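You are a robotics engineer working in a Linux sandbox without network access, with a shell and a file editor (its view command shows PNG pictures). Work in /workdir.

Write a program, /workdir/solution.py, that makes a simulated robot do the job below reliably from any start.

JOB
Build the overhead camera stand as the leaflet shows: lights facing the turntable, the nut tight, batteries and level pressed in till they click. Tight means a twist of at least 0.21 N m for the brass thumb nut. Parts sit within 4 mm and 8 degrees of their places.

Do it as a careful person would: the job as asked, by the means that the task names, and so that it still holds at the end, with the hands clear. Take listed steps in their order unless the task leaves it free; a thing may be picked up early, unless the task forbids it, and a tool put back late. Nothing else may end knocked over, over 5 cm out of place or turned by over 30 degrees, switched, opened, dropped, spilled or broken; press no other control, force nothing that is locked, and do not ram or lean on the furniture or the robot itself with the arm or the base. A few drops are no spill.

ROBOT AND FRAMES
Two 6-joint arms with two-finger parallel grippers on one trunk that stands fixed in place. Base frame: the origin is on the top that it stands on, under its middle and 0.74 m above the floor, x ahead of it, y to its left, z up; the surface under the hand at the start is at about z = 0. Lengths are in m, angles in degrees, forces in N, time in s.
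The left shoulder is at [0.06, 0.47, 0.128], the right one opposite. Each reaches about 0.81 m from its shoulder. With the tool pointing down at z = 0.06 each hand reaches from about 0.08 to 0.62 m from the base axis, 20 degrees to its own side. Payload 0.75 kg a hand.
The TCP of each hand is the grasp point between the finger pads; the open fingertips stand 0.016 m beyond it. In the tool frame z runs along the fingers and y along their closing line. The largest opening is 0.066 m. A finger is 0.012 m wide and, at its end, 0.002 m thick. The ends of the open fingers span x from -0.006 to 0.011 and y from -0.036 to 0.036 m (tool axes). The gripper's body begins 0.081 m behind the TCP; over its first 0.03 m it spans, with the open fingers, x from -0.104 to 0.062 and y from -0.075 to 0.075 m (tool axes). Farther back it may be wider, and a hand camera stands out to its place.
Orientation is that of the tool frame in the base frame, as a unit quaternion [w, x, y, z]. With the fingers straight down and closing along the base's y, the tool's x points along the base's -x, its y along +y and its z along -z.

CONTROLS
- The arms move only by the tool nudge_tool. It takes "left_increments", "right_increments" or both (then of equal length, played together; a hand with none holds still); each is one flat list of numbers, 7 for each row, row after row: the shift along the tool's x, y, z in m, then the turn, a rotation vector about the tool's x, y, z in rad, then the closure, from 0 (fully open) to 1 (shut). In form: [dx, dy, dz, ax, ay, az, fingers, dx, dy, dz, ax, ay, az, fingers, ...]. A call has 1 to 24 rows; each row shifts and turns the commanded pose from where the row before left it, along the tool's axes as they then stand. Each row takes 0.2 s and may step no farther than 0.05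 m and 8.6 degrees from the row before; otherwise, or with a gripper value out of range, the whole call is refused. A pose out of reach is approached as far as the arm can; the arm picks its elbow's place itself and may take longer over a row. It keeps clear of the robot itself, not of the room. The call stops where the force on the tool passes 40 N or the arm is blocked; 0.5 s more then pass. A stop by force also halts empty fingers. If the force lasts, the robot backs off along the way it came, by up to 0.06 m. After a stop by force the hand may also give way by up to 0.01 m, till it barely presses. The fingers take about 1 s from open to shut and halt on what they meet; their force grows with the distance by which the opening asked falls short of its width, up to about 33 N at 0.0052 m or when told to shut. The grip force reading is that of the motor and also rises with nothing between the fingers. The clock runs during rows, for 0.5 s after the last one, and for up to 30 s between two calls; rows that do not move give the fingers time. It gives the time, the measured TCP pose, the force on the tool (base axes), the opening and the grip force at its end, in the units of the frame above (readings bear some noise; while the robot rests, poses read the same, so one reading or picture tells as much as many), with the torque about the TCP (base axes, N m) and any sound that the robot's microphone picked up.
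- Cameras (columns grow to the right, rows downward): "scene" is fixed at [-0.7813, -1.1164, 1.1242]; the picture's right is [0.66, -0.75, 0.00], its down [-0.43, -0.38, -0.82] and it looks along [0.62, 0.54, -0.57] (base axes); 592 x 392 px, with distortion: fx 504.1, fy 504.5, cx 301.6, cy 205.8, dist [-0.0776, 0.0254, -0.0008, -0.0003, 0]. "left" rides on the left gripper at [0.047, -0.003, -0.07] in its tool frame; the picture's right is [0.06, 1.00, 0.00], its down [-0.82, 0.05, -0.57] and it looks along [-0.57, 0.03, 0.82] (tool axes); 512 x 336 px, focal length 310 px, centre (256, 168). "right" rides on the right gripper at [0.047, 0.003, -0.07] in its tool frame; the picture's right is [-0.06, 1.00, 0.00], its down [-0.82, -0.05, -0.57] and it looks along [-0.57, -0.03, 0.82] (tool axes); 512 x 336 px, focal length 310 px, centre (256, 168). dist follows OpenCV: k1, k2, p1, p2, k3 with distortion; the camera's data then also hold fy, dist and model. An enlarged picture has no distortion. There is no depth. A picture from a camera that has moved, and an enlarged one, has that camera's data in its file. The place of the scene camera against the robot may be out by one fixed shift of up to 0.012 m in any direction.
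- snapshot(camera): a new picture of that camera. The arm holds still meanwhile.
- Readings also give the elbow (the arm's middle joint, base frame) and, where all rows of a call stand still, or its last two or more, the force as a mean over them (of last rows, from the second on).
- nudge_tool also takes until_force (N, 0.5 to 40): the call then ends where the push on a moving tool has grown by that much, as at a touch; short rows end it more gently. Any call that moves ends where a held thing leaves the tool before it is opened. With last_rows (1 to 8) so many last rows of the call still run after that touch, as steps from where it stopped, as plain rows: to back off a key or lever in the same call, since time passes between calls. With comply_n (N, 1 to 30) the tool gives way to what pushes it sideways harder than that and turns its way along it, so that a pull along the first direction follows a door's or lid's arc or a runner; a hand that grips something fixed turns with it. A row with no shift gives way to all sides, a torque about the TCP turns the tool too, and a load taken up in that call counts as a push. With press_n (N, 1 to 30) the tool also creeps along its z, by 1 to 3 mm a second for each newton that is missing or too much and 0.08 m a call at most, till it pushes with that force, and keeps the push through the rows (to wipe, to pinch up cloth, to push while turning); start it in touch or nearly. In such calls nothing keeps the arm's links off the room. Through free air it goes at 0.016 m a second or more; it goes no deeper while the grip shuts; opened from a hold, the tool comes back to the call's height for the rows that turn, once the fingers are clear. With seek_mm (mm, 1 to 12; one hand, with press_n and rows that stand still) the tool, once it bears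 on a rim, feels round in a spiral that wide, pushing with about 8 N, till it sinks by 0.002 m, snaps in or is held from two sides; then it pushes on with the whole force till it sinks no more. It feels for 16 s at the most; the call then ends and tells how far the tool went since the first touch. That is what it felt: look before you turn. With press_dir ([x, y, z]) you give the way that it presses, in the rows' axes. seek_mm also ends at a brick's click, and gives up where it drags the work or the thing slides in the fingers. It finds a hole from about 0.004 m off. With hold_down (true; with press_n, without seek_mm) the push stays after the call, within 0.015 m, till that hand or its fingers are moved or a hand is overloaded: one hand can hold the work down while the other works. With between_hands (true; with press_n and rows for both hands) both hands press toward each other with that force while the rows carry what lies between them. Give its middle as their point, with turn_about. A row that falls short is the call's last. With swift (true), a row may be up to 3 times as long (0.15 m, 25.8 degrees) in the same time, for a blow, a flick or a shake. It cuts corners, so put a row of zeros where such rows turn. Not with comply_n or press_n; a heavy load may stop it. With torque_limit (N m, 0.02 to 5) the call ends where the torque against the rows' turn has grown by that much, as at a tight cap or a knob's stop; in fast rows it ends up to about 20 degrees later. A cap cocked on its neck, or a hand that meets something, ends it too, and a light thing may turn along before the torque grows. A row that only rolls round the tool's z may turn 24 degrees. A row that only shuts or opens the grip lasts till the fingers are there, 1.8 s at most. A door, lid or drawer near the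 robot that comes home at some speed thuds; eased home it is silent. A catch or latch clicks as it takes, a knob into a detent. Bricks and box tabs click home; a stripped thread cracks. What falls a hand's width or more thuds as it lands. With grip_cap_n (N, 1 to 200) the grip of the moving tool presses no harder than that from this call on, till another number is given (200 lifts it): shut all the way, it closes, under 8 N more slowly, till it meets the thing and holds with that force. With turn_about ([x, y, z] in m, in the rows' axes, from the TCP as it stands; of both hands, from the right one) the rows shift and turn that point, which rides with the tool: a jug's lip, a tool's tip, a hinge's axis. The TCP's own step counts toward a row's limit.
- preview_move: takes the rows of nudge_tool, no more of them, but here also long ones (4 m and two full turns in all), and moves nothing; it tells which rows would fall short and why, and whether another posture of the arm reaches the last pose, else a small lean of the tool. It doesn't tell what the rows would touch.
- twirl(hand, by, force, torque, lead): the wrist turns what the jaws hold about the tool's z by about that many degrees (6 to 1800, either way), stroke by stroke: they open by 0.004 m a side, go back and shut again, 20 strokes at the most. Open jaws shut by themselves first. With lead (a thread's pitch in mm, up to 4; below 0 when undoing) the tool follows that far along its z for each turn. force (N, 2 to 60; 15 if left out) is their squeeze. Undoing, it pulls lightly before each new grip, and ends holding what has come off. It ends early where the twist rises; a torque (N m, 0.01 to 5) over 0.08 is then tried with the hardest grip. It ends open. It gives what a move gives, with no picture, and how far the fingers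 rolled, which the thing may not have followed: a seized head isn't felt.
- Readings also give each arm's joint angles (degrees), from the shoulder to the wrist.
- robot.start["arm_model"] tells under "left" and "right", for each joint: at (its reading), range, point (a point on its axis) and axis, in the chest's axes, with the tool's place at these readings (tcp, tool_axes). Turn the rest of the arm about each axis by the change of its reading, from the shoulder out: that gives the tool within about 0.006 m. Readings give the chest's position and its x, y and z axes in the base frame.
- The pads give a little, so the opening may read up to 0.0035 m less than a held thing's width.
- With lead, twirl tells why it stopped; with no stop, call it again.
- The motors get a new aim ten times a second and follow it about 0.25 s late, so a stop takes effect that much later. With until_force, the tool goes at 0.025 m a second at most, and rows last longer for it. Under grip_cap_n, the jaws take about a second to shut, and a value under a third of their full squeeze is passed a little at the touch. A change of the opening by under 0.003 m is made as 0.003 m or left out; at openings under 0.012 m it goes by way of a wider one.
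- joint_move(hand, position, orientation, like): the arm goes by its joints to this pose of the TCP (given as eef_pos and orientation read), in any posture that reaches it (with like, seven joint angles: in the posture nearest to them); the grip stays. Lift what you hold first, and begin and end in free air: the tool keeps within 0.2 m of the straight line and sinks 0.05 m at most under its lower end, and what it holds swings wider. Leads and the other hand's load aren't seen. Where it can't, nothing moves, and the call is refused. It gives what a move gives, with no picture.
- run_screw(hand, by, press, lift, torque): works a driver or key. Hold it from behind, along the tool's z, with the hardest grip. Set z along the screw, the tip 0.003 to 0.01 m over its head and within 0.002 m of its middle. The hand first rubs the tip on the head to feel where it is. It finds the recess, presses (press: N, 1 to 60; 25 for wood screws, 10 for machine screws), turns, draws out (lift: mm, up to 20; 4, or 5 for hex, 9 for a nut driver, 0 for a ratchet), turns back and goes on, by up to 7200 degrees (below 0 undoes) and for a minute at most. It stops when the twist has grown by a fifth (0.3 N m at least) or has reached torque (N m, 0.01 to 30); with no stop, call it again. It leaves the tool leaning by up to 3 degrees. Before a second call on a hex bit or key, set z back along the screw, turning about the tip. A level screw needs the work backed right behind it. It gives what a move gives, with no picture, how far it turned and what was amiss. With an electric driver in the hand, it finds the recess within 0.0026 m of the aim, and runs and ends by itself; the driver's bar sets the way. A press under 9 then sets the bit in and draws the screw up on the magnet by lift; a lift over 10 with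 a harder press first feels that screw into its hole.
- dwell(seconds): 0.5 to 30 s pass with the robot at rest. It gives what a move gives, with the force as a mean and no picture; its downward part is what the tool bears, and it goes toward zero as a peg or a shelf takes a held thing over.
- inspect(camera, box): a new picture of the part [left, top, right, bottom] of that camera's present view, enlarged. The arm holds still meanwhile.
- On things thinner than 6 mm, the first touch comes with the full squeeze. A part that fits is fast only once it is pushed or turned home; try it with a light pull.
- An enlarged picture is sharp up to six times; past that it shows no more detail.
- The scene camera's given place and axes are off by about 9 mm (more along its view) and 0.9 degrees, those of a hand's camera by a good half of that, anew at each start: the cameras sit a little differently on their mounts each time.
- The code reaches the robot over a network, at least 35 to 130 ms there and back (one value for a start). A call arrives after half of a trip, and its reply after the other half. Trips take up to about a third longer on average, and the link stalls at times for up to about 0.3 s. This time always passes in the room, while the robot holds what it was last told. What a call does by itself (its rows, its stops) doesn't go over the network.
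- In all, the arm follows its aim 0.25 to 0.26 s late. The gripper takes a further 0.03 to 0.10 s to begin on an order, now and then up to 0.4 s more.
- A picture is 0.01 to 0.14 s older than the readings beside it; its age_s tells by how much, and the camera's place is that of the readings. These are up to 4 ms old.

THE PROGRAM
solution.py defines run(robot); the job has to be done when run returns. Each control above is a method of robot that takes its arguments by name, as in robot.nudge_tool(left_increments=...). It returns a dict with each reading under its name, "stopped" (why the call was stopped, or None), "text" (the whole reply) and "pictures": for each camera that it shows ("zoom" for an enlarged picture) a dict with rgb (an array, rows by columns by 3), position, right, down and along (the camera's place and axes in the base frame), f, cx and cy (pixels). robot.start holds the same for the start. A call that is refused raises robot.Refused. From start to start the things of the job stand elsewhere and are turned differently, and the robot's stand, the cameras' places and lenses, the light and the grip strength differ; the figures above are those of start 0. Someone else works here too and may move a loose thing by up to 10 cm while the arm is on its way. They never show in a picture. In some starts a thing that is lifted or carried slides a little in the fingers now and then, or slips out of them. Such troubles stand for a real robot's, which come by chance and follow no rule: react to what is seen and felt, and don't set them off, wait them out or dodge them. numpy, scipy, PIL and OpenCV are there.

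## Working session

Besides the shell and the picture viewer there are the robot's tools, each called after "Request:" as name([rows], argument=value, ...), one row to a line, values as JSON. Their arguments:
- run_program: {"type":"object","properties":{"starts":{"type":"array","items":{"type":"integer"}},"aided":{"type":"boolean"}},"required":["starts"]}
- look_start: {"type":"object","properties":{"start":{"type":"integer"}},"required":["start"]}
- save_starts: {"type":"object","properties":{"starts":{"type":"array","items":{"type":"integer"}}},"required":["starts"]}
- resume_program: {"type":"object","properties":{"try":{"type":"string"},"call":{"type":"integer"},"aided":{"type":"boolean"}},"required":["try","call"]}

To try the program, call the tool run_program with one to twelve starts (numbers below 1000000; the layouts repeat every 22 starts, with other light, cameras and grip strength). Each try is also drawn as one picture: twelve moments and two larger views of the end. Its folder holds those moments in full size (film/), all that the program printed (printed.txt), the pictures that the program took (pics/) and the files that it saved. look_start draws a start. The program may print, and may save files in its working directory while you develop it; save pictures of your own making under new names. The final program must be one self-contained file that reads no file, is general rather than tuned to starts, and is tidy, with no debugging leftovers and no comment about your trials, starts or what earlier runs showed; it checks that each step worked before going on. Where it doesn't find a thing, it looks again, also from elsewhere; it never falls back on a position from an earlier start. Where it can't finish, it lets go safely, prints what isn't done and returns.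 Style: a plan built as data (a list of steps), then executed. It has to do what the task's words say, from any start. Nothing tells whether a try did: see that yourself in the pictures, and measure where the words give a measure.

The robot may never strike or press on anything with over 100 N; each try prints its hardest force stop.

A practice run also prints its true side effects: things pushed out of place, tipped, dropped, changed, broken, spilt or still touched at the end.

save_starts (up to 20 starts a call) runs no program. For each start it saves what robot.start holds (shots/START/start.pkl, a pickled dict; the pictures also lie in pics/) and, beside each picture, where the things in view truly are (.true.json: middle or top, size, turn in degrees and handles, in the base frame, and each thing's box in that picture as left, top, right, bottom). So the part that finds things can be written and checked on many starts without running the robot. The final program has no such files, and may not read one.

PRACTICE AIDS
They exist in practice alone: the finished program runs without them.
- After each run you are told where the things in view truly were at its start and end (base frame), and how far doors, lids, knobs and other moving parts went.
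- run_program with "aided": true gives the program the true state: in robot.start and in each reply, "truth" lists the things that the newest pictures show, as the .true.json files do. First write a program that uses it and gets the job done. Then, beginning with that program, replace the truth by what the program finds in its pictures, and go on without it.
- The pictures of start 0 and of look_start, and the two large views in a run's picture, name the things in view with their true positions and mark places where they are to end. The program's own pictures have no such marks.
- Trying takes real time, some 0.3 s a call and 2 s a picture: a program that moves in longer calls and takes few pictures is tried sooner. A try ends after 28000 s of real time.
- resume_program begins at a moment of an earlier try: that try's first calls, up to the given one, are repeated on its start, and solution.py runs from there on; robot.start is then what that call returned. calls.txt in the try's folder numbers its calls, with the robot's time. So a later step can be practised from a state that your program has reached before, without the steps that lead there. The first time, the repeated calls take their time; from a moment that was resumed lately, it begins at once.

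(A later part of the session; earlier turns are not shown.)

```bash
cd /workdir; cat src/k_skills.py; cat src/p_plan.py src/q_run.py
```

```text
# ---------------------------------------------------------------- taking, passing on and setting down


class Missing(Trouble):
    """A thing isn't where it was thought to be."""

    def __init__(self, thing):
        super().__init__(f"the {thing.name} is not where it was")
        self.thing = thing


def confirm(cell, pictures, things, point):
    """Fits the things, with what they stand on and what is near the point; they have to be there."""
    wanted = {frame for thing in things + cell.near(point, 60) for frame in thing.lineage() if isinstance(frame, Thing)}
    sightings = cell.see(pictures, wanted, [each for thing in things for each in thing.lineage()[::-1]
                                            if each in wanted and not each.built])
    poor = [each for thing in things if belied(thing, sightings, 0.65) for each in thing.lineage()[::-1] if each in wanted]
    if poor:
        sightings = cell.see(pictures, wanted, poor)
    for thing in things:
        if belied(thing, sightings, 0.48):
            raise Missing(thing)
    for thing in wanted:
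        if not thing.built:
            thing.expected = thing.pose


def examine(cell, thing):
    """Fits a thing to fresh pictures from two sides; it has to be there."""
    points, pictures = carry(thing.world(), thing.shape.patches[0][::5]), []
    for _ in range(2):
        pictures += filter(None, [cell.observe(cell.free_arms(), points, pictures, 2.6 * thing.shape.reach + 90)])
    confirm(cell, pictures + [cell.shoot(arm) for arm in cell.arms if arm.held is thing], [thing], thing.middle())


def close_view(cell, arm, thing):
    return cell.shoot(arm, thing.middle(), 2.6 * thing.shape.reach + 60)


def close_in(arm, start, end):
    """Brings the open fingers round a thing, in another run if they stop too far off. Gives what they miss by."""
    for tries_left in (2, 1, 0):
        arm.run_in(start, end)
        miss = step_of(inverse(end) @ arm.frame.pose)
        if np.all(np.abs(miss[:3]) < [1.8, 1.5, 2.2]) or not tries_left:
            return miss
        arm.learn(0.7)
        arm.glide(start)


def take(cell, move, thing):
    """Grips a thing and lifts it, or takes it over from the other hand."""
    arm, grip, giver = move.arm, move.grip, cell.holder(thing)

    def short(distance):
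        return thing.world() @ grip @ shift(z=-distance)

    cell.shunned.append(short(0))
    if arm.gap < WIDEST - 3:
        arm.set_jaws(WIDEST)
    cell.travel(arm, arm.kinematics.solve(short(STAND_OFF)))
    confirm(cell, [close_view(cell, arm, thing)], [thing], thing.middle())
    arm.set_jaws(opening(move.width))
    points = carry(inverse(grip), thing.shape.edges.point)
    entry = min(21 - points[np.abs(points[:, 0] - PAD[0]) < 22, 2].min(), 35)
    arm.settle(short(entry + 15), short(entry), PAD, 1.2)
    confirm(cell, [cell.shoot(arm)], [thing], thing.middle())
    miss, lift = close_in(arm, short(entry + 15), short(0)), cell.lift_for(thing)
    if not giver and np.ptp(carry(thing.world(), thing.shape.corners)[:, 2]) < 8:
        arm.glide(shift(z=-3.5) @ arm.goal_pose(), 2)
    arm.set_jaws(0)
    if not max(move.width - 4.5, 0.5) < arm.gap < move.width + 2:
        let_go(arm, opening(move.width))
        if not giver:
            cell.lose(thing)
        raise Trouble(f"the fingers didn't close on the {thing.name}")
    grip, thing.rested = grip @ motion(miss * [1, 0, 1, 0, 1, 0]), thing.world()
    arm.held, arm.held_gap, thing.built = thing, arm.gap, False
    thing.anchor(inverse(grip), spread(IN_HAND, grip @ shift(*PAD)), arm.frame)
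    if giver:
        let_go(giver, giver.gap + 14)
    else:
        arm.glide(shift(z=lift) @ arm.goal_pose(), 6)


def let_go(arm, gap):
    """Opens the fingers and draws them back."""
    arm.held = None
    arm.relax()
    arm.set_jaws(gap)
    arm.glide(arm.goal_pose() @ shift(z=-STAND_OFF))


def set_down(cell, arm, pose):
    """Stands the held thing on the table."""
    thing = arm.held

    def over(height):
        return shift(z=height) @ pose @ inverse(thing.pose)

    cell.travel(arm, arm.kinematics.solve(over(40)))
    confirm(cell, [cell.shoot(arm)], [thing], thing.middle())
    arm.settle(over(30), over(10), PAD, 1.5)
    arm.run_in(over(30), over(-2.5))
    thing.lie_at(shift(*(thing.middle() - carry(pose, thing.shape.middle))[:2]) @ pose)
    let_go(arm, arm.gap + 14)
    confirm(cell, [close_view(cell, arm, thing)], [thing], thing.middle())


def bring(cell, thing, goal, lift):
    """Gets a thing into a hand that can put it at goal. Gives that arm."""
    for _ in range(5):
        if not cell.holder(thing):
            take(cell, Route(cell, thing, goal, lift, False).best(), thing)
        move = Route(cell, thing, goal, lift, True).best()
        if move.to == "seat":
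            thing.turn_over(inverse(move.pose) @ goal)
            return move.arm
        if move.to == "table":
            set_down(cell, move.arm, move.pose)
        else:
            cell.travel(move.arm.peer, PARKED)
            cell.travel(move.arm, move.arm.kinematics.solve(move.pose @ inverse(thing.pose)))
            take(cell, Route(cell, thing, goal, lift, False).best(), thing)
    raise Trouble(f"no grip that takes the {thing.name} to its place")


# ---------------------------------------------------------------- putting a part into its seat


class Fitting:
    """One hand lowers its part into a seat while the other hand's camera watches.

    The seat's mouth lies that much higher; a catch or thread begins at the height catch.
    """

    def __init__(self, cell, arm, seat, mouth, catch):
        self.cell, self.arm, self.thing, self.seat, self.mouth, self.catch = cell, arm, arm.held, seat, mouth, catch
        self.watching, self.inside = False, max(mouth - 6, catch - 3)

    def over(self, height):
        """The hand's pose with the part that high over its seat."""
        return shift(z=height) @ self.seat.world() @ inverse(self.thing.pose)

    def offset(self):
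        return step_of(inverse(self.seat.world()) @ self.thing.world())

    def mating_points(self):
        """Points on the part's lower end and on the rim that it goes into."""
        radius = np.linalg.norm(self.thing.shape.corners[:, :2], axis=1).max() + 8
        own = self.thing.shape.edges.point
        own = own[(own[:, 2] < 25 + max(self.mouth - self.offset()[2], 0)) & (np.linalg.norm(own[:, :2], axis=1) < 60)]
        rim = carry(inverse(self.seat.pose), self.seat.parent.shape.edges.point)
        rim = rim[(np.linalg.norm(rim[:, :2], axis=1) < radius) & (rim[:, 2] > self.mouth - 15)]
        return np.vstack([carry(frame.world(), points[np.linspace(0, len(points) - 1, 24).astype(int)])
                          for frame, points in ((self.thing, own), (self.seat, rim))])

    def look(self):
        """Measures the part against its seat from three sides."""
        cell, observer, points = self.cell, self.arm.peer, self.mating_points()
        field = 1.5 * self.thing.shape.reach + 140
        pictures = [cell.shoot(observer, points.mean(0), field)] if self.watching else []
        hands = [self.over(0), self.over(0) @ shift(z=-STAND_OFF), self.over(self.mouth + 30)] if self.arm.held else []
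        course = list(map(self.arm.joints_for, hands))
        for _ in range(2 - len(pictures)):
            pictures += filter(None, [cell.observe([observer], points, pictures, field, course=course)])
        self.watching = bool(pictures)
        confirm(cell, pictures + [cell.shoot(self.arm)], [self.thing, self.seat.parent], points.mean(0))

    def line_up(self):
        """Rehearses the way down, ending just over the mouth, until it leads to the mouth's middle."""
        start, tip = self.mouth + 22, self.thing.pose[:3, 3]
        self.arm.settle(self.over(start), self.over(self.mouth + 8), tip, 1.5)
        for _ in range(3):
            before = self.offset()
            self.look()
            sure = np.linalg.norm((self.offset() - before)[:3]) < 3
            self.arm.settle(self.over(start), self.over(self.mouth + (4 if sure else 6)), tip, 0.6, 5)
            if sure:
                return

    def wiggle(self, height):
        """Circles a little with a light push, so that the part finds its way in."""
        around = turn("z", np.arange(0, 721, 45))[:, :3, 0] * (3.5 * np.sin(np.linspace(0, np.pi, 17)) ** 0.7)[:, None]
        self.arm.move(self.arm.joints_for(shift(*around.T) @ self.over(height)))

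    def enter(self):
        """Gets the part's lower end into the mouth."""
        inside, clicks = self.inside, self.arm.clicks
        self.cell.travel(self.arm, self.arm.kinematics.solve(self.over(self.mouth + 30)))
        for _ in range(5):
            self.line_up()
            self.arm.run_in(self.over(self.mouth + 22), self.over(inside))
            if self.offset()[2] > self.mouth - 3:
                self.wiggle(inside)
            self.look()
            offset = self.offset()
            if self.arm.clicks > clicks or offset[2] < self.mouth - min(2.5, self.mouth / 4) and np.linalg.norm(offset[:2]) < 2:
                return
            self.arm.glide(shift(z=self.mouth + 22 - inside) @ self.arm.goal_pose())
        raise Trouble(f"the {self.thing.name} doesn't go in")

    def lower(self):
        """Goes on down to the seat or the catch, unless the part sticks before."""
        height, catch = self.inside, self.catch
        while height > catch - 2:
            height = max(height - 8, catch - 2)
            self.arm.glide(self.over(height), 4)
            if self.offset()[2] > max(height, catch) + 3.5:
                self.wiggle(height)
            if self.offset()[2] > max(height, catch) + 6:
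                return

    def release(self):
        """Lets go and looks where the part has come to lie."""
        high, low = max(self.offset()[2], self.catch), max(min(self.offset()[2], self.catch), 0)
        doubt = spread((0.8, 0.8, 1.5 + (high - low) / 2, 3, 3, 2))
        self.thing.anchor(self.seat.pose @ shift(z=(high + low) / 2), doubt, self.seat.parent)
        let_go(self.arm, self.arm.gap + 12)
        self.look()


def push_home(cell, thing, height):
    """Presses on the middle of a thing's top with an edge of the shut fingers; it stands that high over its place."""
    top, choices = thing.world() @ shift(z=thing.shape.high[2]), []
    for arm, (sense, edge) in product(cell.arms, TIP_EDGES.items()):
        hands = top @ all_round(DOWN @ turn("y", sense * np.array([10, 20, 32])) @ shift(*-edge), 30)
        room = cell.room(arm, arm.kinematics.solve(hands), 0, cell.obstacles(arm, [thing], alone=True), enough=10)
        costs = reach_cost(arm, hands, LIFT) + cell.aversion(hands) + np.where(room > 3, -room / 10, np.inf)
        choices += [(cost, arm, edge, hand) for cost, hand in zip(costs, hands)]
    cost, arm, edge, hand = min(choices, key=lambda choice: choice[0])
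    if np.isinf(cost):
        raise Trouble(f"no hand can press the {thing.name}")
    hold = inverse(thing.world()) @ hand
    cell.shunned.append(hand)

    def over(height):
        return shift(z=height) @ thing.world() @ hold

    cell.travel(arm, arm.kinematics.solve(over(LIFT)))
    confirm(cell, [close_view(cell, arm, thing)], [thing], thing.middle())
    arm.set_jaws(0)
    arm.settle(over(22), over(5), edge, 0.8)
    arm.run_in(over(22), over(-1.5))
    arm.press(edge)
    sunk = np.clip((carry(over(0), edge) - carry(arm.frame.pose, edge))[2] + 3, 0, height)
    thing.anchor(thing.pose @ shift(z=-sunk), spread((0.8, 0.8, 1 + height / 3, 1.5, 1.5, 2)), thing.parent)
    arm.glide(shift(z=LIFT) @ arm.goal_pose())
    examine(cell, thing)
# ---------------------------------------------------------------- the plan

# A part goes to its seat on an earlier part. It meets the seat's mouth, and then a catch or thread, that much higher.
# A light sits loosely on its post, and tips back under a battery's weight.
Step = namedtuple("Step", "title kind on seat mouth finish catch tips", defaults=[None, 0, None])
TIPS_BACK = shift(z=-18) @ turn("x", 5.5) @ shift(z=18)
PLAN = [
    Step("turntable", TURNTABLE, "base", shift(*PIN, 11), 8),
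    Step("white card", WHITE_CARD, "base", shift(-72, 52.5, 11) @ turn("z", 35), 14),
    Step("black card", BLACK_CARD, "base", shift(72, 52.5, 11) @ turn("z", -35), 14),
    Step("left post", POST, "base", shift(-125, -27.5, 11), 25),
    Step("right post", POST, "base", shift(125, -27.5, 11), 25),
    Step("left light", LIGHT, "left post", shift(z=64) @ turn("z", -90), 16),
    Step("right light", LIGHT, "right post", shift(z=64) @ turn("z", 90), 16),
    Step("left diffuser", DIFFUSER, "left light", shift(0, 15.9, 5.2), 45),
    Step("right diffuser", DIFFUSER, "right light", shift(0, 15.9, 5.2), 45),
    Step("left battery", BATTERY, "left light", shift(0, -23.5, 12), 24, "click", 8, TIPS_BACK),
    Step("right battery", BATTERY, "right light", shift(0, -23.5, 12), 24, "click", 8, TIPS_BACK),
    Step("column", COLUMN, "base", shift(0, 77.5, 11), 50),
    Step("arm", BRACKET, "column", shift(z=161.5) @ turn("z", 180), 26),
    Step("nut", NUT, "column", shift(z=173.5), 13.5, "tighten", 6.5),
    Step("camera", CAMERA, "arm", shift(0, 105, -10), 22),
    Step("level", LEVEL, "arm", shift(0, 50, 12), 5, "click", 3),
]
# ---------------------------------------------------------------- carrying the plan out

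MOST_TROUBLES, MOST_PUSHES = 12, 3


class Job:
    def __init__(self, robot):
        self.cell, self.parts = Cell(robot), {}
        self.clicks_before, self.pushes = Counter(), Counter()

    def undone(self):
        return [step for step in PLAN if step.title not in self.parts or not self.parts[step.title].built]

    def seat_of(self, step):
        return Frame(step.seat, None, self.cell.base if step.on == "base" else self.parts[step.on])

    def part_for(self, step):
        """Of two like parts, a step takes the one on the side of its seat."""
        if step.title not in self.parts:
            side = (self.seat_of(step).world() - self.cell.base.world() @ shift(*PIN))[1, 3]
            spare = [thing for thing in self.cell.things if thing.kind is step.kind and thing not in self.parts.values()]
            self.parts[step.title] = max(spare, key=lambda thing: side * thing.middle()[1])
        return self.parts[step.title]

    def height_in_seat(self, step):
        """How high a step's part stands over its place; infinite if it isn't in line with it, or still held."""
        thing, seat = self.part_for(step), self.seat_of(step).world()
        twin = thing.twins[np.argmin(angle_between(thing.world() @ thing.twins, seat))]
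        offset = step_of(inverse(seat) @ thing.world() @ twin)
        turned = np.linalg.norm(offset[3:5] if len(thing.twins) >= 12 else offset[3:])
        if self.cell.holder(thing) or np.linalg.norm(offset[:2]) > 3 or turned > 9 or offset[2] < -9:
            return np.inf
        thing.turn_over(twin)
        return max(offset[2], 0)

    def clicks(self):
        return sum(arm.clicks for arm in self.cell.arms)

    def put_in(self, step):
        cell, seat = self.cell, self.seat_of(step)
        arm = bring(cell, self.part_for(step), seat.world(), step.mouth + 30)
        fitting = Fitting(cell, arm, seat, step.mouth, step.catch)
        cell.shunned.append(fitting.over(0))
        self.clicks_before[step.title], self.pushes[step.title] = self.clicks(), 0
        fitting.enter()
        fitting.lower()
        if step.tips is not None:
            seat.parent.pose = seat.parent.expected @ step.tips
        fitting.release()

    def click_in(self, step):
        """Pushes a part till it is heard to click, or till it is all the way down and stays so without a sound."""
        while True:
            height, pushes = self.height_in_seat(step), self.pushes[step.title]
            if height < 2.5 if self.clicks() > self.clicks_before[step.title] else height < 0.6 and pushes >= 2:
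                return
            if pushes == MOST_PUSHES or height > step.mouth:
                raise Trouble(f"the {step.title} doesn't click in")
            self.pushes[step.title] += 1
            push_home(self.cell, self.part_for(step), height)

    def carry_out(self, step):
        """Does what is left to do of a step, and checks that its part then sits in its place."""
        thing, on = self.part_for(step), self.seat_of(step).parent
        if self.height_in_seat(step) > step.catch + 2 or self.pushes[step.title] == MOST_PUSHES:
            self.put_in(step)
        height = self.height_in_seat(step)
        if height > (max(step.mouth - 6, step.catch + 1.5) if step.finish == "click" else step.catch + 2):
            raise Trouble(f"the {step.title} didn't stay in its seat")
        pose = inverse(on.world()) @ thing.world()
        thing.anchor(shift(z=max((step.seat - pose)[2, 3], 0)) @ pose, spread(SEATED), on)
        if step.finish == "tighten":
            tighten(self.cell, thing, step.seat)
        if step.finish == "click":
            self.click_in(step)
        if self.height_in_seat(step) > 2.5:
            raise Trouble(f"the {step.title} isn't down in its seat")
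        thing.built, thing.doubt = True, spread(SEATED)
        thing.expected = step.seat @ turn("z", heading(inverse(step.seat) @ thing.pose) * (len(thing.twins) >= 12))

    def inspect(self):
        """Looks the finished stand over."""
        for step in PLAN:
            if step.kind in (TURNTABLE, WHITE_CARD, BLACK_CARD, DIFFUSER, BATTERY, CAMERA, LEVEL):
                examine(self.cell, self.parts[step.title])

    def work(self):
        """Goes through the plan, mending what goes wrong on the way."""
        trouble, troubles = None, Counter()
        while max(troubles.values(), default=0) <= MOST_TROUBLES:
            try:
                if trouble:
                    stubborn = self.undone() and troubles[len(self.undone())] % 4 == 3
                    mend(self.cell, trouble, self.part_for(self.undone()[0]) if stubborn else None)
                account_for(self.cell)
                trouble = None
                while self.undone():
                    self.carry_out(self.undone()[0])
                    self.cell.shunned = []
                return self.inspect()
            except (Trouble, self.cell.robot.Refused) as caught:
                print("Trouble:", caught)
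                trouble = caught
                troubles[len(self.undone())] += 1
        raise Failure(f"too many troubles, the last: {trouble}")

    def stand_clear(self):
        """Puts down what the hands still hold and parks them."""
        for arm in self.cell.arms:
            try:
                withdraw(self.cell, arm)
                if arm.held:
                    lay_aside(self.cell, arm)
                self.cell.travel(arm, PARKED)
            except (Trouble, self.cell.robot.Refused) as trouble:
                print("Trouble:", trouble)


def run(robot):
    job = Job(robot)
    try:
        survey(job.cell)
        job.work()
    except (Failure, Trouble, robot.Refused) as failure:
        print("Giving up:", failure)
    job.stand_clear()
    left = [step.title for step in job.undone()]
    print("Not done: " + ", ".join(left) if left else "The camera stand is built.")
```

```bash
cd /workdir; ls runs/033_start88 | grep -v -e '^see' -e '^loc' | tr '\n' ' '; echo; cat tools/harness.py; cat /tmp/nw.py; cat tools/why.py
```

```text
calls.txt cp_arm_779.pkl cp_arm_796.pkl cp_arm_797.pkl cp_arm_820.pkl cp_black_card_150.pkl cp_camera_952.pkl cp_column_724.pkl cp_left_battery_542.pkl cp_left_diffuser_433.pkl cp_left_light_319.pkl cp_left_post_192.pkl cp_level_1001.pkl cp_mend_1128.pkl cp_mend_795.pkl cp_mend_796.pkl cp_mend_797.pkl cp_mend_951.pkl cp_nut_891.pkl cp_right_battery_621.pkl cp_right_diffuser_484.pkl cp_right_light_356.pkl cp_right_post_235.pkl cp_turntable_67.pkl cp_white_card_101.pkl film film.png log.txt pics printed.txt solution.py stock.pkl.gz 
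"""dev harness: logging robot, picture sheets, checkpoints"""
import sys,time,os,gzip,traceback,resource; sys.path.insert(0,'/workdir/tools')
import core
from truthcell import *
LOG=open('log.txt','w')
def log(*a): print(*a,file=LOG,flush=True)
class Spy:
    def __init__(s,robot,calls=0): s.robot=robot; s.start=robot.start; s.n=calls; s.last=robot.start; s.truths=[robot.start.get('truth') or []]; s.t=robot.start['t']
    def __getattr__(s,name):
        f=getattr(s.robot,name)
        if not callable(f) or name=='Refused': return f
        def call(**k):
            r=f(**k); s.n+=1
            if r.get('truth'): s.truths.append(r['truth'])
            if 't' in r and 'left_eef_pos' in r:
                s.last=r; s.t=r['t']
                extra=[l for l in r['text'].split('\n') if not any(l.startswith(p) for p in('t:','left_','right_','chest'))]
                if r['stopped'] or any(w in r['text'] for w in('sound','short','heard','commanded')): log('   !',s.n,name,r['stopped'],'|'.join(extra)[:400])
            return r
        return call
_see=core.Cell.see; COUNT=[0]; SAVE=[True]
def see(self,pictures,wanted,fresh=()):
    with gzip.open(f'see{COUNT[0]+1:03d}.pkl.gz','wb',1) as f: P(f).dump((self,pictures,wanted,fresh))
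    t=time.time(); before={th:th.pose.copy() for th in wanted}; S=_see(self,pictures,wanted,fresh); COUNT[0]+=1
    txt=' '.join('%s %.2f/%d d%s'%(th.name.split()[-1],*support_of(th,S),np.round(step_of(inverse(before[th])@th.pose),1).tolist()) for th in wanted if support_of(th,S)[1]>30)
    log('   see',COUNT[0],'%.1fs'%(time.time()-t),txt,'eyes',[np.round(step_of(inverse(p.eye.parent.expected)@p.eye.parent.pose),1).tolist() for p in pictures])
    if SAVE[0]: sheet([(255*(p.rgb/255.)**.6).astype(np.uint8) for p in pictures]+[overlay(p,S,1) for p in pictures],f'./see{COUNT[0]:03d}.jpg',len(pictures))
    return S
core.Cell.see=see
_settle=core.Arm.settle
def settle(self,start,pose,tip,*a):
    n=self.robot.n; r=_settle(self,start,pose,tip,*a)
    log('   settle',self.hand,self.robot.n-n,'calls miss',carry(self.frame.pose,tip)-carry(pose,tip),'ang %.2f'%gap_between(self.frame.pose,pose)[1],'bias',self.bias,'fric',self.friction); return r
core.Arm.settle=settle
def traced(cls,name):
    f=getattr(cls,name)
    def g(self,*a):
        r=f(self,*a); R=self.arm.robot.last
        log('  ',name,'call',self.arm.robot.n,'off',self.offset().round(1),'F',R[self.arm.hand+'_wrist_force'],'gap %.1f'%self.arm.gap); return r
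    setattr(cls,name,g)
_press=core.Arm.press
def press(self,tip):
    f=self.follow; s=self.frame.pose
    def follow(*a,**k):
        r=f(*a,**k); log('      push',(carry(self.frame.pose,tip)-carry(s,tip)).round(1),self.force,'gap %.1f'%self.gap); return r
    self.follow=follow
    try: r=_press(self,tip)
    finally: del self.follow
    log('   pressed',self.clicks); return r
core.Arm.press=press
for n in 'look line_up wiggle enter lower release'.split(): traced(core.Fitting,n)
_take=core.take
def take(cell,m,th):
    log('  take',th.name,m.arm.hand,'to',m.to,'tilt %.0f'%(180-lean(th.world()@m.grip)),'pad',carry(m.grip,PAD).round(0),'call',cell.robot.n); _take(cell,m,th); log('  took gap',m.arm.gap)
core.take=take
_ri=core.Arm.run_in
def run_in(self,start,end,*a):
    r=_ri(self,start,end,*a); log('      run',(carry(self.frame.pose,PAD)-carry(end,PAD)).round(1)); return r
core.Arm.run_in=run_in
def checkpoint(spy,name,state):
    with open(f'cp_{name}.pkl','wb') as f: P(f).dump(state)
    log('== checkpoint',name,'call',spy.n,'t',spy.t)
_stroke=core.stroke
def stroke(arm,axis,length,earlier):
    f=arm.follow; rows=[]
    def follow(*a,**k):
        r=f(*a,**k); rows.append('%.2f'%(arm.torque+np.cross((arm.frame.pose-axis)[:3,3]/1000,arm.force))[2]); return r
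    arm.follow=follow
    try: r=_stroke(arm,axis,length,earlier)
    finally: del arm.follow
    log('  stroke',arm.hand,length,'tilt %.0f'%(180-lean(arm.frame.pose)),'z %.1f'%axis[2,3],'->',r[0],'peak %.2f'%r[1],'gap %.1f'%arm.gap,' '.join(rows)); return r
core.stroke=stroke

def true_of(cell,th):
    """distance to the nearest true thing of that name in the newest truth"""
    for T in cell.robot.truths[::-1][:3]:
        c=[t for t in T if t['name']==th.name]
        if c:
            t=min(c,key=lambda t:np.linalg.norm(np.array(t['centre'])*1000-th.middle()))
            return 'true %s tilt %s yaw %s'%((np.array(t['centre'])*1000-th.middle()).round(1),t.get('tilt'),t.get('yaw'))
    return 'no truth'
def true_state(job):
    '''true offsets of built parts from their nominal places on the true base'''
    Ts=job.cell.robot.truths[::-1]; b=next((t for T in Ts for t in T if t['name']=='stand base'),None)
    if not b: return ''
    B=shift(b['centre'][0]*1000,b['centre'][1]*1000,0)@turn('z',b['yaw']); nom={'base':B}; out=[]
    for st in PLAN:
        nom[st.title]=nom[st.on]@st.seat
        if st.title not in job.parts: continue
        c=carry(nom[st.title],st.kind.shape.middle)
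        t=next((t for T in Ts[:6] for t in T if t['name']==st.kind.name and np.linalg.norm(np.array(t['centre'])*1000-c)<40),None)
        if t: out.append('%s %s/%d'%(''.join(w[:1] if i==0 and ' ' in st.title else w[:4] for i,w in enumerate(st.title.split())),','.join('%.0f'%v for v in (np.array(t['centre'])*1000-c)@B[:3,:3]),t['tilt']))
    return ' '.join(out)
_co=core.Job.carry_out
def carry_out(self,step):
    checkpoint(self.cell.robot,step.title.replace(' ','_')+'_%d'%self.cell.robot.n,self)
    log('##',step.title,'real %.0f cpu %.0f mem %d'%(time.time()-T0,time.process_time(),resource.getrusage(0).ru_maxrss/1000)); _co(self,step)
    th=self.parts[step.title]; log('  BUILT',step.title,step_of(inverse(th.expected)@th.pose).round(1),true_of(self.cell,th)); log('  TRUE',true_state(self))
core.Job.carry_out=carry_out
_mend=core.mend
def mend(cell,trouble,suspect):
    log('  TROUBLE',trouble,'<',' '.join(f.name for f in traceback.extract_tb(trouble.__traceback__) if 'harness' not in f.filename))
    checkpoint(cell.robot,'mend_%d'%cell.robot.n,(JOB[0],trouble.thing if isinstance(trouble,Missing) else None)); _mend(cell,trouble,suspect)
core.mend=mend
_ph=core.push_home
def push_home(cell,th,h): log('  push_home',th.name,'height %.1f'%h); _ph(cell,th,h)
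core.push_home=push_home
_find=core.find
def find(cell,th,centre,*a):
    log('  find',th.name,np.round(centre),'call',cell.robot.n); _find(cell,th,centre,*a)
    log('  FOUND',th.middle().round(),'lean %.0f'%lean(th.pose),true_of(cell,th),'call',cell.robot.n)
core.find=find
_locate=core.locate; LOC=[0]
def locate(cell,th,ev,spot,rests,need,tumbled=False):
    if tumbled:
        LOC[0]+=1
        with gzip.open(f'loc{LOC[0]:03d}.pkl.gz','wb',1) as f: P(f).dump((cell,th,[e.picture for e in ev],spot,rests,cell.robot.truths[-3:]))
    r=_locate(cell,th,ev,spot,rests,need,tumbled)
    if tumbled:
        pics=[e.picture for e in ev]; S=cell.sightings(pics,cell.family(th)); log('   locate',LOC[0],th.name,spot.round(),r)
        sheet([(255*(p.rgb/255.)**.6).astype(np.uint8) for p in pics]+[overlay(p,S,1) for p in pics],f'./loc{LOC[0]:03d}.jpg',len(pics))
    return r
core.locate=locate
_ts=core.take_stock
def take_stock(cell,pictures):
    with gzip.open('stock.pkl.gz','wb',1) as f: P(f).dump((cell,pictures))
    log('cal',[a.offsets for a in cell.arms],'table',np.array(cell.table)); _ts(cell,pictures)
    T=merge(cell.robot.truths); cell.robot.truths.append(T); log('stock',' '.join('%s %s'%(t.name.split()[-1],true_of(cell,t).split(' tilt')[0][5:]) for t in cell.things))
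core.take_stock=take_stock
T0=time.time(); JOB=[None]
_ji=core.Job.__init__
def init(self,robot): _ji(self,robot); JOB[0]=self
core.Job.__init__=init
def dev_run(robot):
    try: core.run(Spy(robot))
    except Exception: log(traceback.format_exc()); print(traceback.format_exc()[-600:])
    log('END real %.0f cpu %.0f'%(time.time()-T0,time.process_time()))
def dev_resume(robot,path,calls):
    spy=Spy(robot,calls); job=restore(spy,path); missing=None; mending=isinstance(job,tuple)
    if mending: job,missing=job
    JOB[0]=job
    try:
        if mending: _mend(job.cell,Missing(missing) if missing else Trouble('resumed'),None)
        job.work()
    except Exception: log(traceback.format_exc()); print(traceback.format_exc()[-600:])
    job.stand_clear(); print([s.title for s in job.undone()]); log('END')

DROPS={}   # kind name -> 'lift' | 'way' (dev only: lets the thing fall to practise the recovery)
def fall(arm,why):
    th=arm.held; log('  DEVDROP',th.name,why,th.middle().round(),'call',arm.robot.n)
    arm.set_jaws(min(arm.gap+14,66)); arm.send([arm.aim]*3); JOB[0].cell.lose(th); arm.held=None; raise Trouble('dev drop')
def due(): 
    u=JOB[0].undone(); return u[0].title if u else None
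_take2=core.take
def take2(cell,m,th):
    _take2(cell,m,th)
    if DROPS.get(due())=='lift': del DROPS[due()]; fall(m.arm,'lift')
core.take=take2
_ta=core.Cell.travel_alone
def travel_alone(self,arm,goal,way=None):
    if arm.held and isinstance(DROPS.get(due()),float):
        way=self.way(arm,goal) if way is None else way
        if way is not None:
            share=DROPS.pop(due()); pts=np.vstack([arm.joints(),way]); s=np.r_[0,np.cumsum(np.abs(np.diff(pts,axis=0)).max(1))]; at=share*s[-1]
            arm.move([*pts[1:][s[1:]<at],np.array([np.interp(at,s,c) for c in pts.T])]); fall(arm,'way')
    return _ta(self,arm,goal,way)
core.Cell.travel_alone=travel_alone
_work=core.Job.work
def work_on(self):
    """dev: skips a step that fails, with all that depends on it"""
    for _ in range(5):
        try: return _work(self)
        except Exception as e:
            log('  FAILURE',traceback.format_exc()[-700:] if not isinstance(e,Failure) else e); print('FAILURE',str(e)[:100])
            if not self.undone(): return
            gone={self.undone()[0].title}
            for s in core.PLAN:
                if s.on in gone or (s.title in('camera','level') and 'arm' in gone): gone.add(s.title)
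            core.PLAN=[s for s in core.PLAN if s.title not in gone]; log('  SKIP',gone)
            self.cell.lost.clear(); self.cell.shunned=[]; self.stand_clear(); self.cell.lost.clear()
core.Job.work=work_on

_shove=core.shove
def shove(cell,route):
    th=route.thing; a=th.middle(); n=cell.robot.n; _shove(cell,route); log('  SHOVE',th.name,a.round(),'->',np.round(cell.lost.get(th,a)),'calls',n,cell.robot.n)
core.shove=shove
_retrace=core.retrace
def retrace(cell,th): log('  retrace',th.name); _retrace(cell,th)
core.retrace=retrace
import sys; sys.path.insert(0,'/workdir/tools')
from why import *
job=load(sys.argv[1]); cell=job.cell
for arm in cell.arms:
    print(arm.hand,arm.joints().round(),'tcp',arm.frame.pose[:3,3].round(),'gap',arm.gap,'held',arm.held and arm.held.name,'leeway',arm.leeway(arm.joints()))
    names=['table','front','rwall','lwall','mast','peerfoot']+[t.name for t in cell.things if t is not arm.held]+['pf1','pf2','phand','plower','ptop']
    for lab,J in(('now',arm.joints()),('parked',PARKED)):
        R=[room_between(sum(arm.clouds(J[None],arm.gap,arm.held),[]),[o],np.full(1,60.))[0] for o in cell.obstacles(arm)]
        print('  ',lab,[(n,round(r)) for n,r in zip(names,R) if r<60],'own',cell.room(arm,J[None],arm.gap,[],arm.held,60))
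    for slope in(1,.25): print('  way',slope,cell.way(arm,PARKED,slope))
"""why.py CP..: what the Route thinks at a checkpoint, with a top view"""
import sys; sys.path.insert(0,'/workdir/tools')
from truthcell import *
import time
def topview(cell,mark=None):
    im=np.full((560,800,3),255,np.uint8); px=lambda p:np.c_[400-p[:,1]*.55,470-p[:,0]*.55].astype(np.int32)
    x0,x1,y0,y1=cell.table; cv2.polylines(im,[px(np.array([[x0,y0],[x0,y1],[x1,y1],[x1,y0]]))],True,(0,0,0))
    for shape,pose,col in [(t.shape,t.world(),(255,0,0) if t is mark else (0,0,255)) for t in cell.things]+[(s,p,(0,150,0)) for s,p in list(cell.feet.values())+cell.fixtures[-1:]]:
        for u,v in px(carry(pose,shape.edges.point)):
            if 0<=u<800 and 0<=v<560: im[v,u]=col
    return im
def load(path):
    job=restore(None,path); return job[0] if isinstance(job,tuple) else job
if __name__=='__main__':
    ims=[]
    for path in sys.argv[1:]:
        job=load(path); cell=job.cell; step=job.undone()[0] if len(job.undone())<17 else None
        import core
        cands=[s for s in job.undone() if s.title in job.parts]; step=cands[-1] if cands else job.undone()[0]
        th=job.part_for(step); seat=job.seat_of(step).world(); cell.shunned=[]
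        t=time.time(); r=Route(cell,th,seat,step.mouth+30,False); st=Stations(r,th.world()[None],cell.lift_for(th)); a=np.isfinite(st.cost[0]).sum((1,2)); f=r.first_costs()
        print(path.split('runs/')[-1],step.title,'at',th.middle().round(),'lean %.0f'%lean(th.world()),'lift',cell.lift_for(th),'reach',a,'free',np.isfinite(f).sum((1,2)),'seat',np.isfinite(r.seat.cost[0]).sum((1,2)),end=' ')
        try: m=r.best(); print('->',m.arm.hand,m.to,'%.1fs'%(time.time()-t))
        except Trouble as e: print('NO WAY','%.1fs'%(time.time()-t))
        ims.append(topview(cell,th))
    sheet(ims,'why.png',3,[p.split('runs/')[-1] for p in sys.argv[1:]],0.8)
def limits(path):
    job=load(path); cell=job.cell; cands=[s for s in job.undone() if s.title in job.parts]; step=cands[-1] if cands else job.undone()[0]
    th=job.part_for(step); r=Route(cell,th,job.seat_of(step).world(),step.mouth+30,False); lift=cell.lift_for(th); st=Stations(r,th.world()[None],lift)
    print('==',path,step.title)
    for arm,cost in zip(cell.arms,st.cost[0]):
        fine=np.nonzero(np.isfinite(cost))
        if not len(fine[0]): continue
        names=['table','front','rwall','lwall','mast','peerfoot']+[t.name for t in cell.things if t is not th]+['self','own']
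        obs=cell.obstacles(arm,[th],alone=True); R=[]
        for up,back,width,there in((0,0,0,1),(0,25,0,1),(0,50,66,0),(lift/2,0,0,0),(lift,0,0,0)):
            hands=shift(z=up)@st.hands(0)[fine]@shift(z=-back); gaps=opening(np.maximum(th.kind.widths[fine[1]],width)); J=arm.kinematics.solve(hands)
            own=cell.room(arm,J,gaps,[],enough=12)
            R.append([room_between(sum(arm.clouds(J,gaps),[]),[o],np.full(len(J),12.)) for o in obs+([(th.shape,th.world())] if there else [(th.shape,NOWHERE)])]+[own])
        R=np.array(R); worst=R.min((0,1))
        for k in np.argsort(-worst)[:4]:
            per=R[:,:,k].min(0); H=st.hands(0)[fine][k]
            print('  ',arm.hand,'grip',fine[1][k],'w',th.kind.widths[fine[1][k]],'tilt %.0f'%(180-lean(H)),' '.join('%s %.1f@%d'%(names[j],per[j],R[:,j,k].argmin()) for j in np.argsort(per)[:3] if per[j]<8))
```

```bash
cd /workdir; grep -n -i -e "nut" -e trouble runs/033_start88/log.txt | cut -c1-200 | tail -40; grep -n -i -e "nut" -e trouble runs/033_start99/log.txt | cut -c1-200 | head -30
```

```text
481:   see 84 1.0s nut 0.85/971 d[1.1, 0.1, 0.0, -0.1, 0.1, -5.1] base 0.82/307 d[-0.5, 0.4, 0.1, 0.0, 0.0, 0.3] eyes [[-1.3, -1.3, 1.0, 0.3, -0.0, 0.0], [1.8, 0.9, 0.1, -0.1, 0.1, 0.0]]
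526:== checkpoint nut_891 call 891 t 1728.5
527:## nut real 3011 cpu 330 mem 264
528:  take brass thumb nut left to seat tilt 30 pad [ 0.  0. 10.] call 891
529:   see 94 0.6s nut 0.82/623 d[0.5, -0.1, 0.0, 0.1, 0.0, -3.5] base 0.80/180 d[-0.1, 0.2, 0.0, -0.0, 0.0, 0.2] eyes [[0.9, 0.8, 1.8, -0.0, 0.1, -0.0]]
533:   see 95 0.8s nut 0.80/365 d[-0.4, 1.5, 0.0, -0.0, -0.0, -0.3] base 0.75/263 d[-0.5, -0.1, -0.0, 0.0, -0.0, 0.2] eyes [[-1.5, 0.6, -0.6, 0.3, 0.5, 0.1]]
539:   see 96 5.2s column 0.81/742 d[-0.3, 0.7, -0.4, 0.4, 0.3, -1.2] nut 0.79/1001 d[-1.0, -1.4, 1.4, -0.2, -0.2, 0.2] base 0.87/368 d[0.9, -0.3, 0.0, 0.0, 0.0, -0.1] arm 0.89/2140 d[0.2, -0.3, -0.1,
544:   see 97 4.1s column 0.83/788 d[-0.1, -0.5, 0.5, -0.1, 0.1, -0.6] nut 0.78/984 d[-0.5, -0.3, 0.5, 0.1, 0.2, -0.3] base 0.90/855 d[-0.6, 0.1, -0.1, 0.0, -0.0, -0.3] arm 0.92/2622 d[-0.0, -0.1, 0.3
552:   see 98 5.2s column 0.81/900 d[0.3, 0.2, -0.5, -0.1, -0.0, 2.8] nut 0.79/1029 d[-0.3, -0.0, -2.2, -0.3, 0.1, -0.5] base 0.94/836 d[0.1, 0.4, 0.0, -0.0, 0.0, 0.1] arm 0.89/2533 d[0.3, -0.0, -0.2,
556:   see 99 3.6s column 0.78/921 d[-0.0, 0.1, -0.3, 0.2, -0.0, 0.0] nut 0.85/1179 d[0.0, 0.3, 0.3, -0.1, 0.0, -0.2] base 0.96/635 d[0.4, 0.2, -0.0, 0.0, 0.0, 0.1] arm 0.93/2228 d[0.2, 0.0, -0.1, 0.1
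559:   see 100 1.2s column 0.97/99 d[-0.6, -0.2, 0.3, -0.3, 0.1, -0.5] nut 0.95/598 d[-0.1, 0.1, -0.0, 1.0, 0.0, 0.3] base 0.93/814 d[-0.9, 0.8, 0.0, -0.0, -0.0, 0.1] arm 0.90/815 d[-0.1, -0.0, -0.1, 
561:  TROUBLE the right arm can't reach there < work carry_out tighten settle run_in line
563:  TROUBLE the right arm can't reach there < work mend withdraw glide line
565:  TROUBLE the right arm can't reach there < work mend withdraw glide line
567:  TROUBLE the right arm can't reach there < work mend withdraw glide line
569:  TROUBLE the right arm can't reach there < work mend withdraw glide line
571:  TROUBLE the right arm can't reach there < work mend withdraw glide line
573:  TROUBLE the right arm can't reach there < work mend withdraw glide line
575:  TROUBLE the right arm can't reach there < work mend withdraw glide line
577:  TROUBLE the right arm can't reach there < work mend withdraw glide line
579:  TROUBLE the right arm can't reach there < work mend withdraw glide line
581:  TROUBLE the right arm can't reach there < work mend withdraw glide line
583:  TROUBLE the right arm can't reach there < work mend withdraw glide line
585:  FAILURE too many troubles, the last: the right arm can't reach there
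586:  SKIP {'nut'}
618:  TRUE turn 1,0,0/0 wcard 1,0,0/0 bcard 2,3,-0/5 lpost -0,-1,0/2 rpost 1,1,0/2 lligh -4,-1,0/6 rligh 5,1,0/6 ldiff -6,-1,3/7 rdiff 7,1,3/6 lbatt -5,-1,-2/174 colu 1,-1,0/1 arm 1,-3,-10/10 nut 1,-2
631:   see 109 5.0s base 0.93/819 d[-0.1, -0.6, -0.0, 0.0, -0.0, -0.1] arm 0.91/3169 d[0.7, 0.1, 0.7, -0.1, 0.3, -0.9] nut 0.84/1117 d[0.2, -0.2, -0.1, -0.6, -0.4, -0.8] column 0.81/685 d[-0.2, -0.4, 
638:   see 110 5.1s base 0.92/1205 d[-0.0, 0.6, 0.0, -0.0, 0.0, -0.1] arm 0.85/3058 d[-0.5, 0.1, 0.4, -2.0, -0.3, -0.4] nut 0.82/1164 d[-0.1, -0.4, 0.0, 0.1, 0.6, 0.6] column 0.80/398 d[0.2, -0.1, -0.
642:   see 111 4.9s base 0.90/734 d[0.6, -0.7, -0.0, 0.0, 0.0, 0.2] arm 0.85/3275 d[-0.2, 0.0, 0.2, 2.2, -0.3, 1.2] nut 0.88/1345 d[-0.1, -0.2, 0.1, -0.3, 0.0, -0.5] column 0.89/711 d[-0.4, 0.3, 0.7, 
649:   see 112 5.1s base 0.92/665 d[-0.1, 0.1, 0.0, -0.0, 0.0, 0.2] arm 0.88/3396 d[0.1, 0.1, -0.0, 0.1, 0.3, -0.1] nut 0.88/1079 d[-0.0, -0.1, -0.1, -0.1, -0.3, -0.8] column 0.85/852 d[-0.2, 0.2, -0.
659:   see 113 4.8s base 0.89/687 d[0.1, 0.6, -0.0, -0.0, -0.0, -0.2] arm 0.74/2968 d[0.0, -0.3, -0.1, -1.7, -0.7, 0.2] nut 0.75/1051 d[0.1, 0.2, -0.0, 0.8, -0.4, 0.1] column 0.90/882 d[-0.1, -0.1, -0
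663:   see 114 4.5s base 0.94/532 d[-0.4, -0.6, -0.0, 0.0, -0.0, -0.0] arm 0.87/3044 d[0.1, 0.3, -0.0, 0.7, 1.0, 0.0] nut 0.85/1214 d[0.1, -0.4, 0.1, -0.8, 0.2, -0.2] column 0.85/777 d[0.5, 0.0, 0.7, 
667:   see 115 1.2s base 0.97/352 d[-0.2, 0.2, 0.0, -0.0, -0.0, 0.1] arm 0.87/1415 d[0.1, -0.1, -1.1, 0.4, 0.3, -0.6] nut 0.89/271 d[0.3, -0.2, -0.2, 0.0, 0.3, -0.4] camera 0.75/602 d[0.3, 0.2, -0.2, 
680:   see 116 2.7s base 0.93/560 d[0.1, -0.2, -0.0, -0.0, 0.0, 0.1] arm 0.38/3044 d[0.0, 0.2, 0.2, -0.3, -0.3, -0.5] nut 0.36/1274 d[-0.2, -0.1, -0.6, 0.1, 0.7, 0.7] column 0.30/112 d[-0.0, -0.1, -1.
682:  TRUE turn 1,0,0/0 wcard 1,0,0/0 bcard 2,3,-0/5 lpost -0,-1,0/2 rpost 1,1,0/2 lligh -4,-1,0/6 rligh 5,1,0/6 ldiff -6,-1,3/6 rdiff 7,1,3/6 lbatt -5,-1,-2/174 colu -0,-1,0/1 arm 1,-2,-14/20 nut -0,
692:  TROUBLE the small camera is not where it was < work inspect examine confirm
697:   see 128 3.3s arm 0.41/1266 d[0.5, -0.3, 0.5, -0.3, -1.7, -1.7] base 0.84/1151 d[0.0, -0.1, -0.0, 0.0, 0.0, -0.1] nut 0.79/645 d[-0.5, 1.2, 0.3, 9.2, -3.6, 0.4] column 0.85/462 d[0.3, 0.1, -0.2,
698:   see 129 5.6s arm 0.65/1232 d[1.4, 1.1, 1.4, -8.6, 1.2, 2.8] base 0.85/1105 d[-0.1, -0.0, -0.0, 0.0, -0.0, 0.0] nut 0.76/667 d[1.6, 0.1, -0.7, -0.2, 0.6, 0.1] column 0.86/440 d[-0.0, 0.0, 0.5, -
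709:   see 140 2.7s base 0.93/668 d[-0.2, -0.1, -0.0, -0.0, 0.0, -0.2] arm 0.89/2987 d[0.4, -0.8, 0.3, 0.6, 0.5, -1.6] nut 0.29/737 d[-0.3, 0.1, -0.5, -1.8, -1.4, -1.0] column 0.81/463 d[0.1, -0.2, -0
710:   see 141 5.4s base 0.93/678 d[-0.0, 0.0, -0.0, -0.0, -0.0, 0.0] arm 0.88/3016 d[0.0, -0.0, 0.1, 0.1, 0.0, -0.2] nut 0.58/788 d[-0.2, -0.0, -0.6, 3.6, -0.2, 2.3] column 0.82/448 d[-0.1, 0.1, -0.0
2:stock base [-2.9 -1.7 -1.8] leaflet uth rack uth diffuser [-8.3 -1.5 -0.5] diffuser [-7.5 -1.3 -0.2] card [-6.5 -2.   0.6] card [-7.8 -2.4  1. ] block uth post [ 0.2 -1.   0.2] column [ 1.3 -1.5  0.
517:== checkpoint nut_884 call 884 t 1643.2
518:## nut real 3014 cpu 269 mem 242
519:  take brass thumb nut right to seat tilt 30 pad [-0.  0. 11.] call 884
520:   see 82 0.7s nut 0.97/580 d[-0.8, -2.2, 0.0, -0.1, -0.1, 2.8] eyes [[0.6, -0.6, 2.1, 0.1, 0.1, 0.2]]
525:   see 83 0.4s nut 0.98/324 d[0.1, 0.1, -0.0, 0.0, -0.0, 0.5] eyes [[0.1, -0.0, -0.4, 0.0, -0.1, 0.0]]
531:   see 84 4.2s column 0.81/880 d[-0.5, 0.8, 0.4, 0.3, -0.1, 2.7] nut 0.88/1127 d[-0.2, -0.2, 1.1, 0.3, 0.4, -0.2] base 0.89/1227 d[0.6, -0.1, 0.0, 0.0, 0.0, -0.0] arm 0.91/3020 d[-0.0, 0.1, 0.1, 0
540:   see 85 5.1s column 0.79/583 d[0.9, -0.7, -0.1, 0.1, -0.2, -2.1] nut 0.89/983 d[-0.1, 0.0, -0.1, -0.2, 0.3, 0.1] base 0.88/1218 d[-0.2, 0.0, -0.0, 0.0, -0.0, 0.1] arm 0.91/3140 d[0.3, -0.7, -0.2
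544:   see 86 4.6s column 0.82/640 d[-0.2, 0.1, 0.2, -0.1, 0.2, 1.0] nut 0.86/1079 d[-0.0, 0.1, 0.6, -0.0, 0.2, 0.6] base 0.92/1248 d[-0.1, -0.1, 0.0, -0.0, -0.0, -0.1] arm 0.91/3316 d[-0.1, 0.5, 0.2,
547:   see 87 1.0s column 0.74/71 d[-0.1, -0.2, 0.0, 0.4, 0.1, -0.1] nut 0.87/612 d[0.0, 0.1, -0.0, -0.2, -0.5, -0.6] base 0.99/107 d[0.0, 0.4, 0.0, 0.0, 0.0, -0.0] arm 0.90/568 d[-0.1, -0.1, 0.1, 0.7
549:  TROUBLE the left arm can't reach there < work carry_out tighten settle run_in line
551:  TROUBLE the left arm can't reach there < work mend withdraw glide line
553:  TROUBLE the left arm can't reach there < work mend withdraw glide line
555:  TROUBLE the left arm can't reach there < work mend withdraw glide line
557:  TROUBLE the left arm can't reach there < work mend withdraw glide line
559:  TROUBLE the left arm can't reach there < work mend withdraw glide line
561:  TROUBLE the left arm can't reach there < work mend withdraw glide line
563:  TROUBLE the left arm can't reach there < work mend withdraw glide line
565:  TROUBLE the left arm can't reach there < work mend withdraw glide line
567:  TROUBLE the left arm can't reach there < work mend withdraw glide line
569:  TROUBLE the left arm can't reach there < work mend withdraw glide line
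571:  TROUBLE the left arm can't reach there < work mend withdraw glide line
573:  FAILURE too many troubles, the last: the left arm can't reach there
574:  SKIP {'nut'}
617:  TRUE turn -0,-2,0/0 wcard 1,-4,-0/6 bcard -0,-0,0/0 lpost -1,-0,0/2 rpost 1,-1,0/2 lligh -4,-0,0/6 rligh 4,-1,0/6 ldiff -7,-0,3/6 rdiff 7,-1,3/6 lbatt -6,-0,-2/174 rbatt 6,-1,-2/6 colu 0,-2,0/1 
629:   see 97 5.0s arm 0.89/3413 d[0.3, -0.5, 0.8, -0.6, 0.7, -2.8] base 0.95/409 d[-0.1, 0.1, 0.0, -0.0, 0.0, 0.0] column 0.83/835 d[0.5, 0.5, 0.7, 0.1, 0.0, 2.8] nut 0.86/1376 d[0.1, -0.2, -0.1, 0.2
633:   see 98 5.0s arm 0.87/3360 d[0.1, 0.0, 0.0, -0.0, -0.0, -0.2] base 0.95/658 d[0.1, -0.1, 0.0, 0.0, -0.0, 0.1] column 0.85/689 d[0.1, 0.2, -0.2, 0.0, -0.1, 0.0] nut 0.87/1245 d[0.0, -0.1, 0.0, -0
644:   see 99 5.0s arm 0.88/3471 d[-0.1, 0.0, 0.1, -1.4, -0.1, -0.2] base 0.95/741 d[-0.0, 0.0, 0.0, -0.0, -0.0, -0.1] column 0.79/716 d[-0.6, -0.5, 0.1, -0.5, -0.4, 0.0] nut 0.86/1172 d[-0.1, -0.2, -
648:   see 100 4.4s arm 0.85/3017 d[-0.5, 0.4, -0.1, 1.4, 0.7, 1.1] base 0.93/799 d[-0.3, -0.0, -0.0, 0.0, -0.0, 0.1] column 0.67/401 d[-0.1, -0.4, -0.1, 0.2, 0.3, -0.8] nut 0.87/1225 d[0.0, -0.0, -0.
652:   see 101 1.3s arm 0.89/2317 d[0.3, -0.4, -0.9, 0.4, -0.0, 0.5] base 0.88/510 d[-0.1, 0.1, 0.0, -0.0, 0.0, 0.0] column 0.78/116 d[0.2, 0.4, 0.1, 0.3, -0.1, -0.3] nut 0.86/264 d[-0.1, 0.1, 0.1, -0
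```

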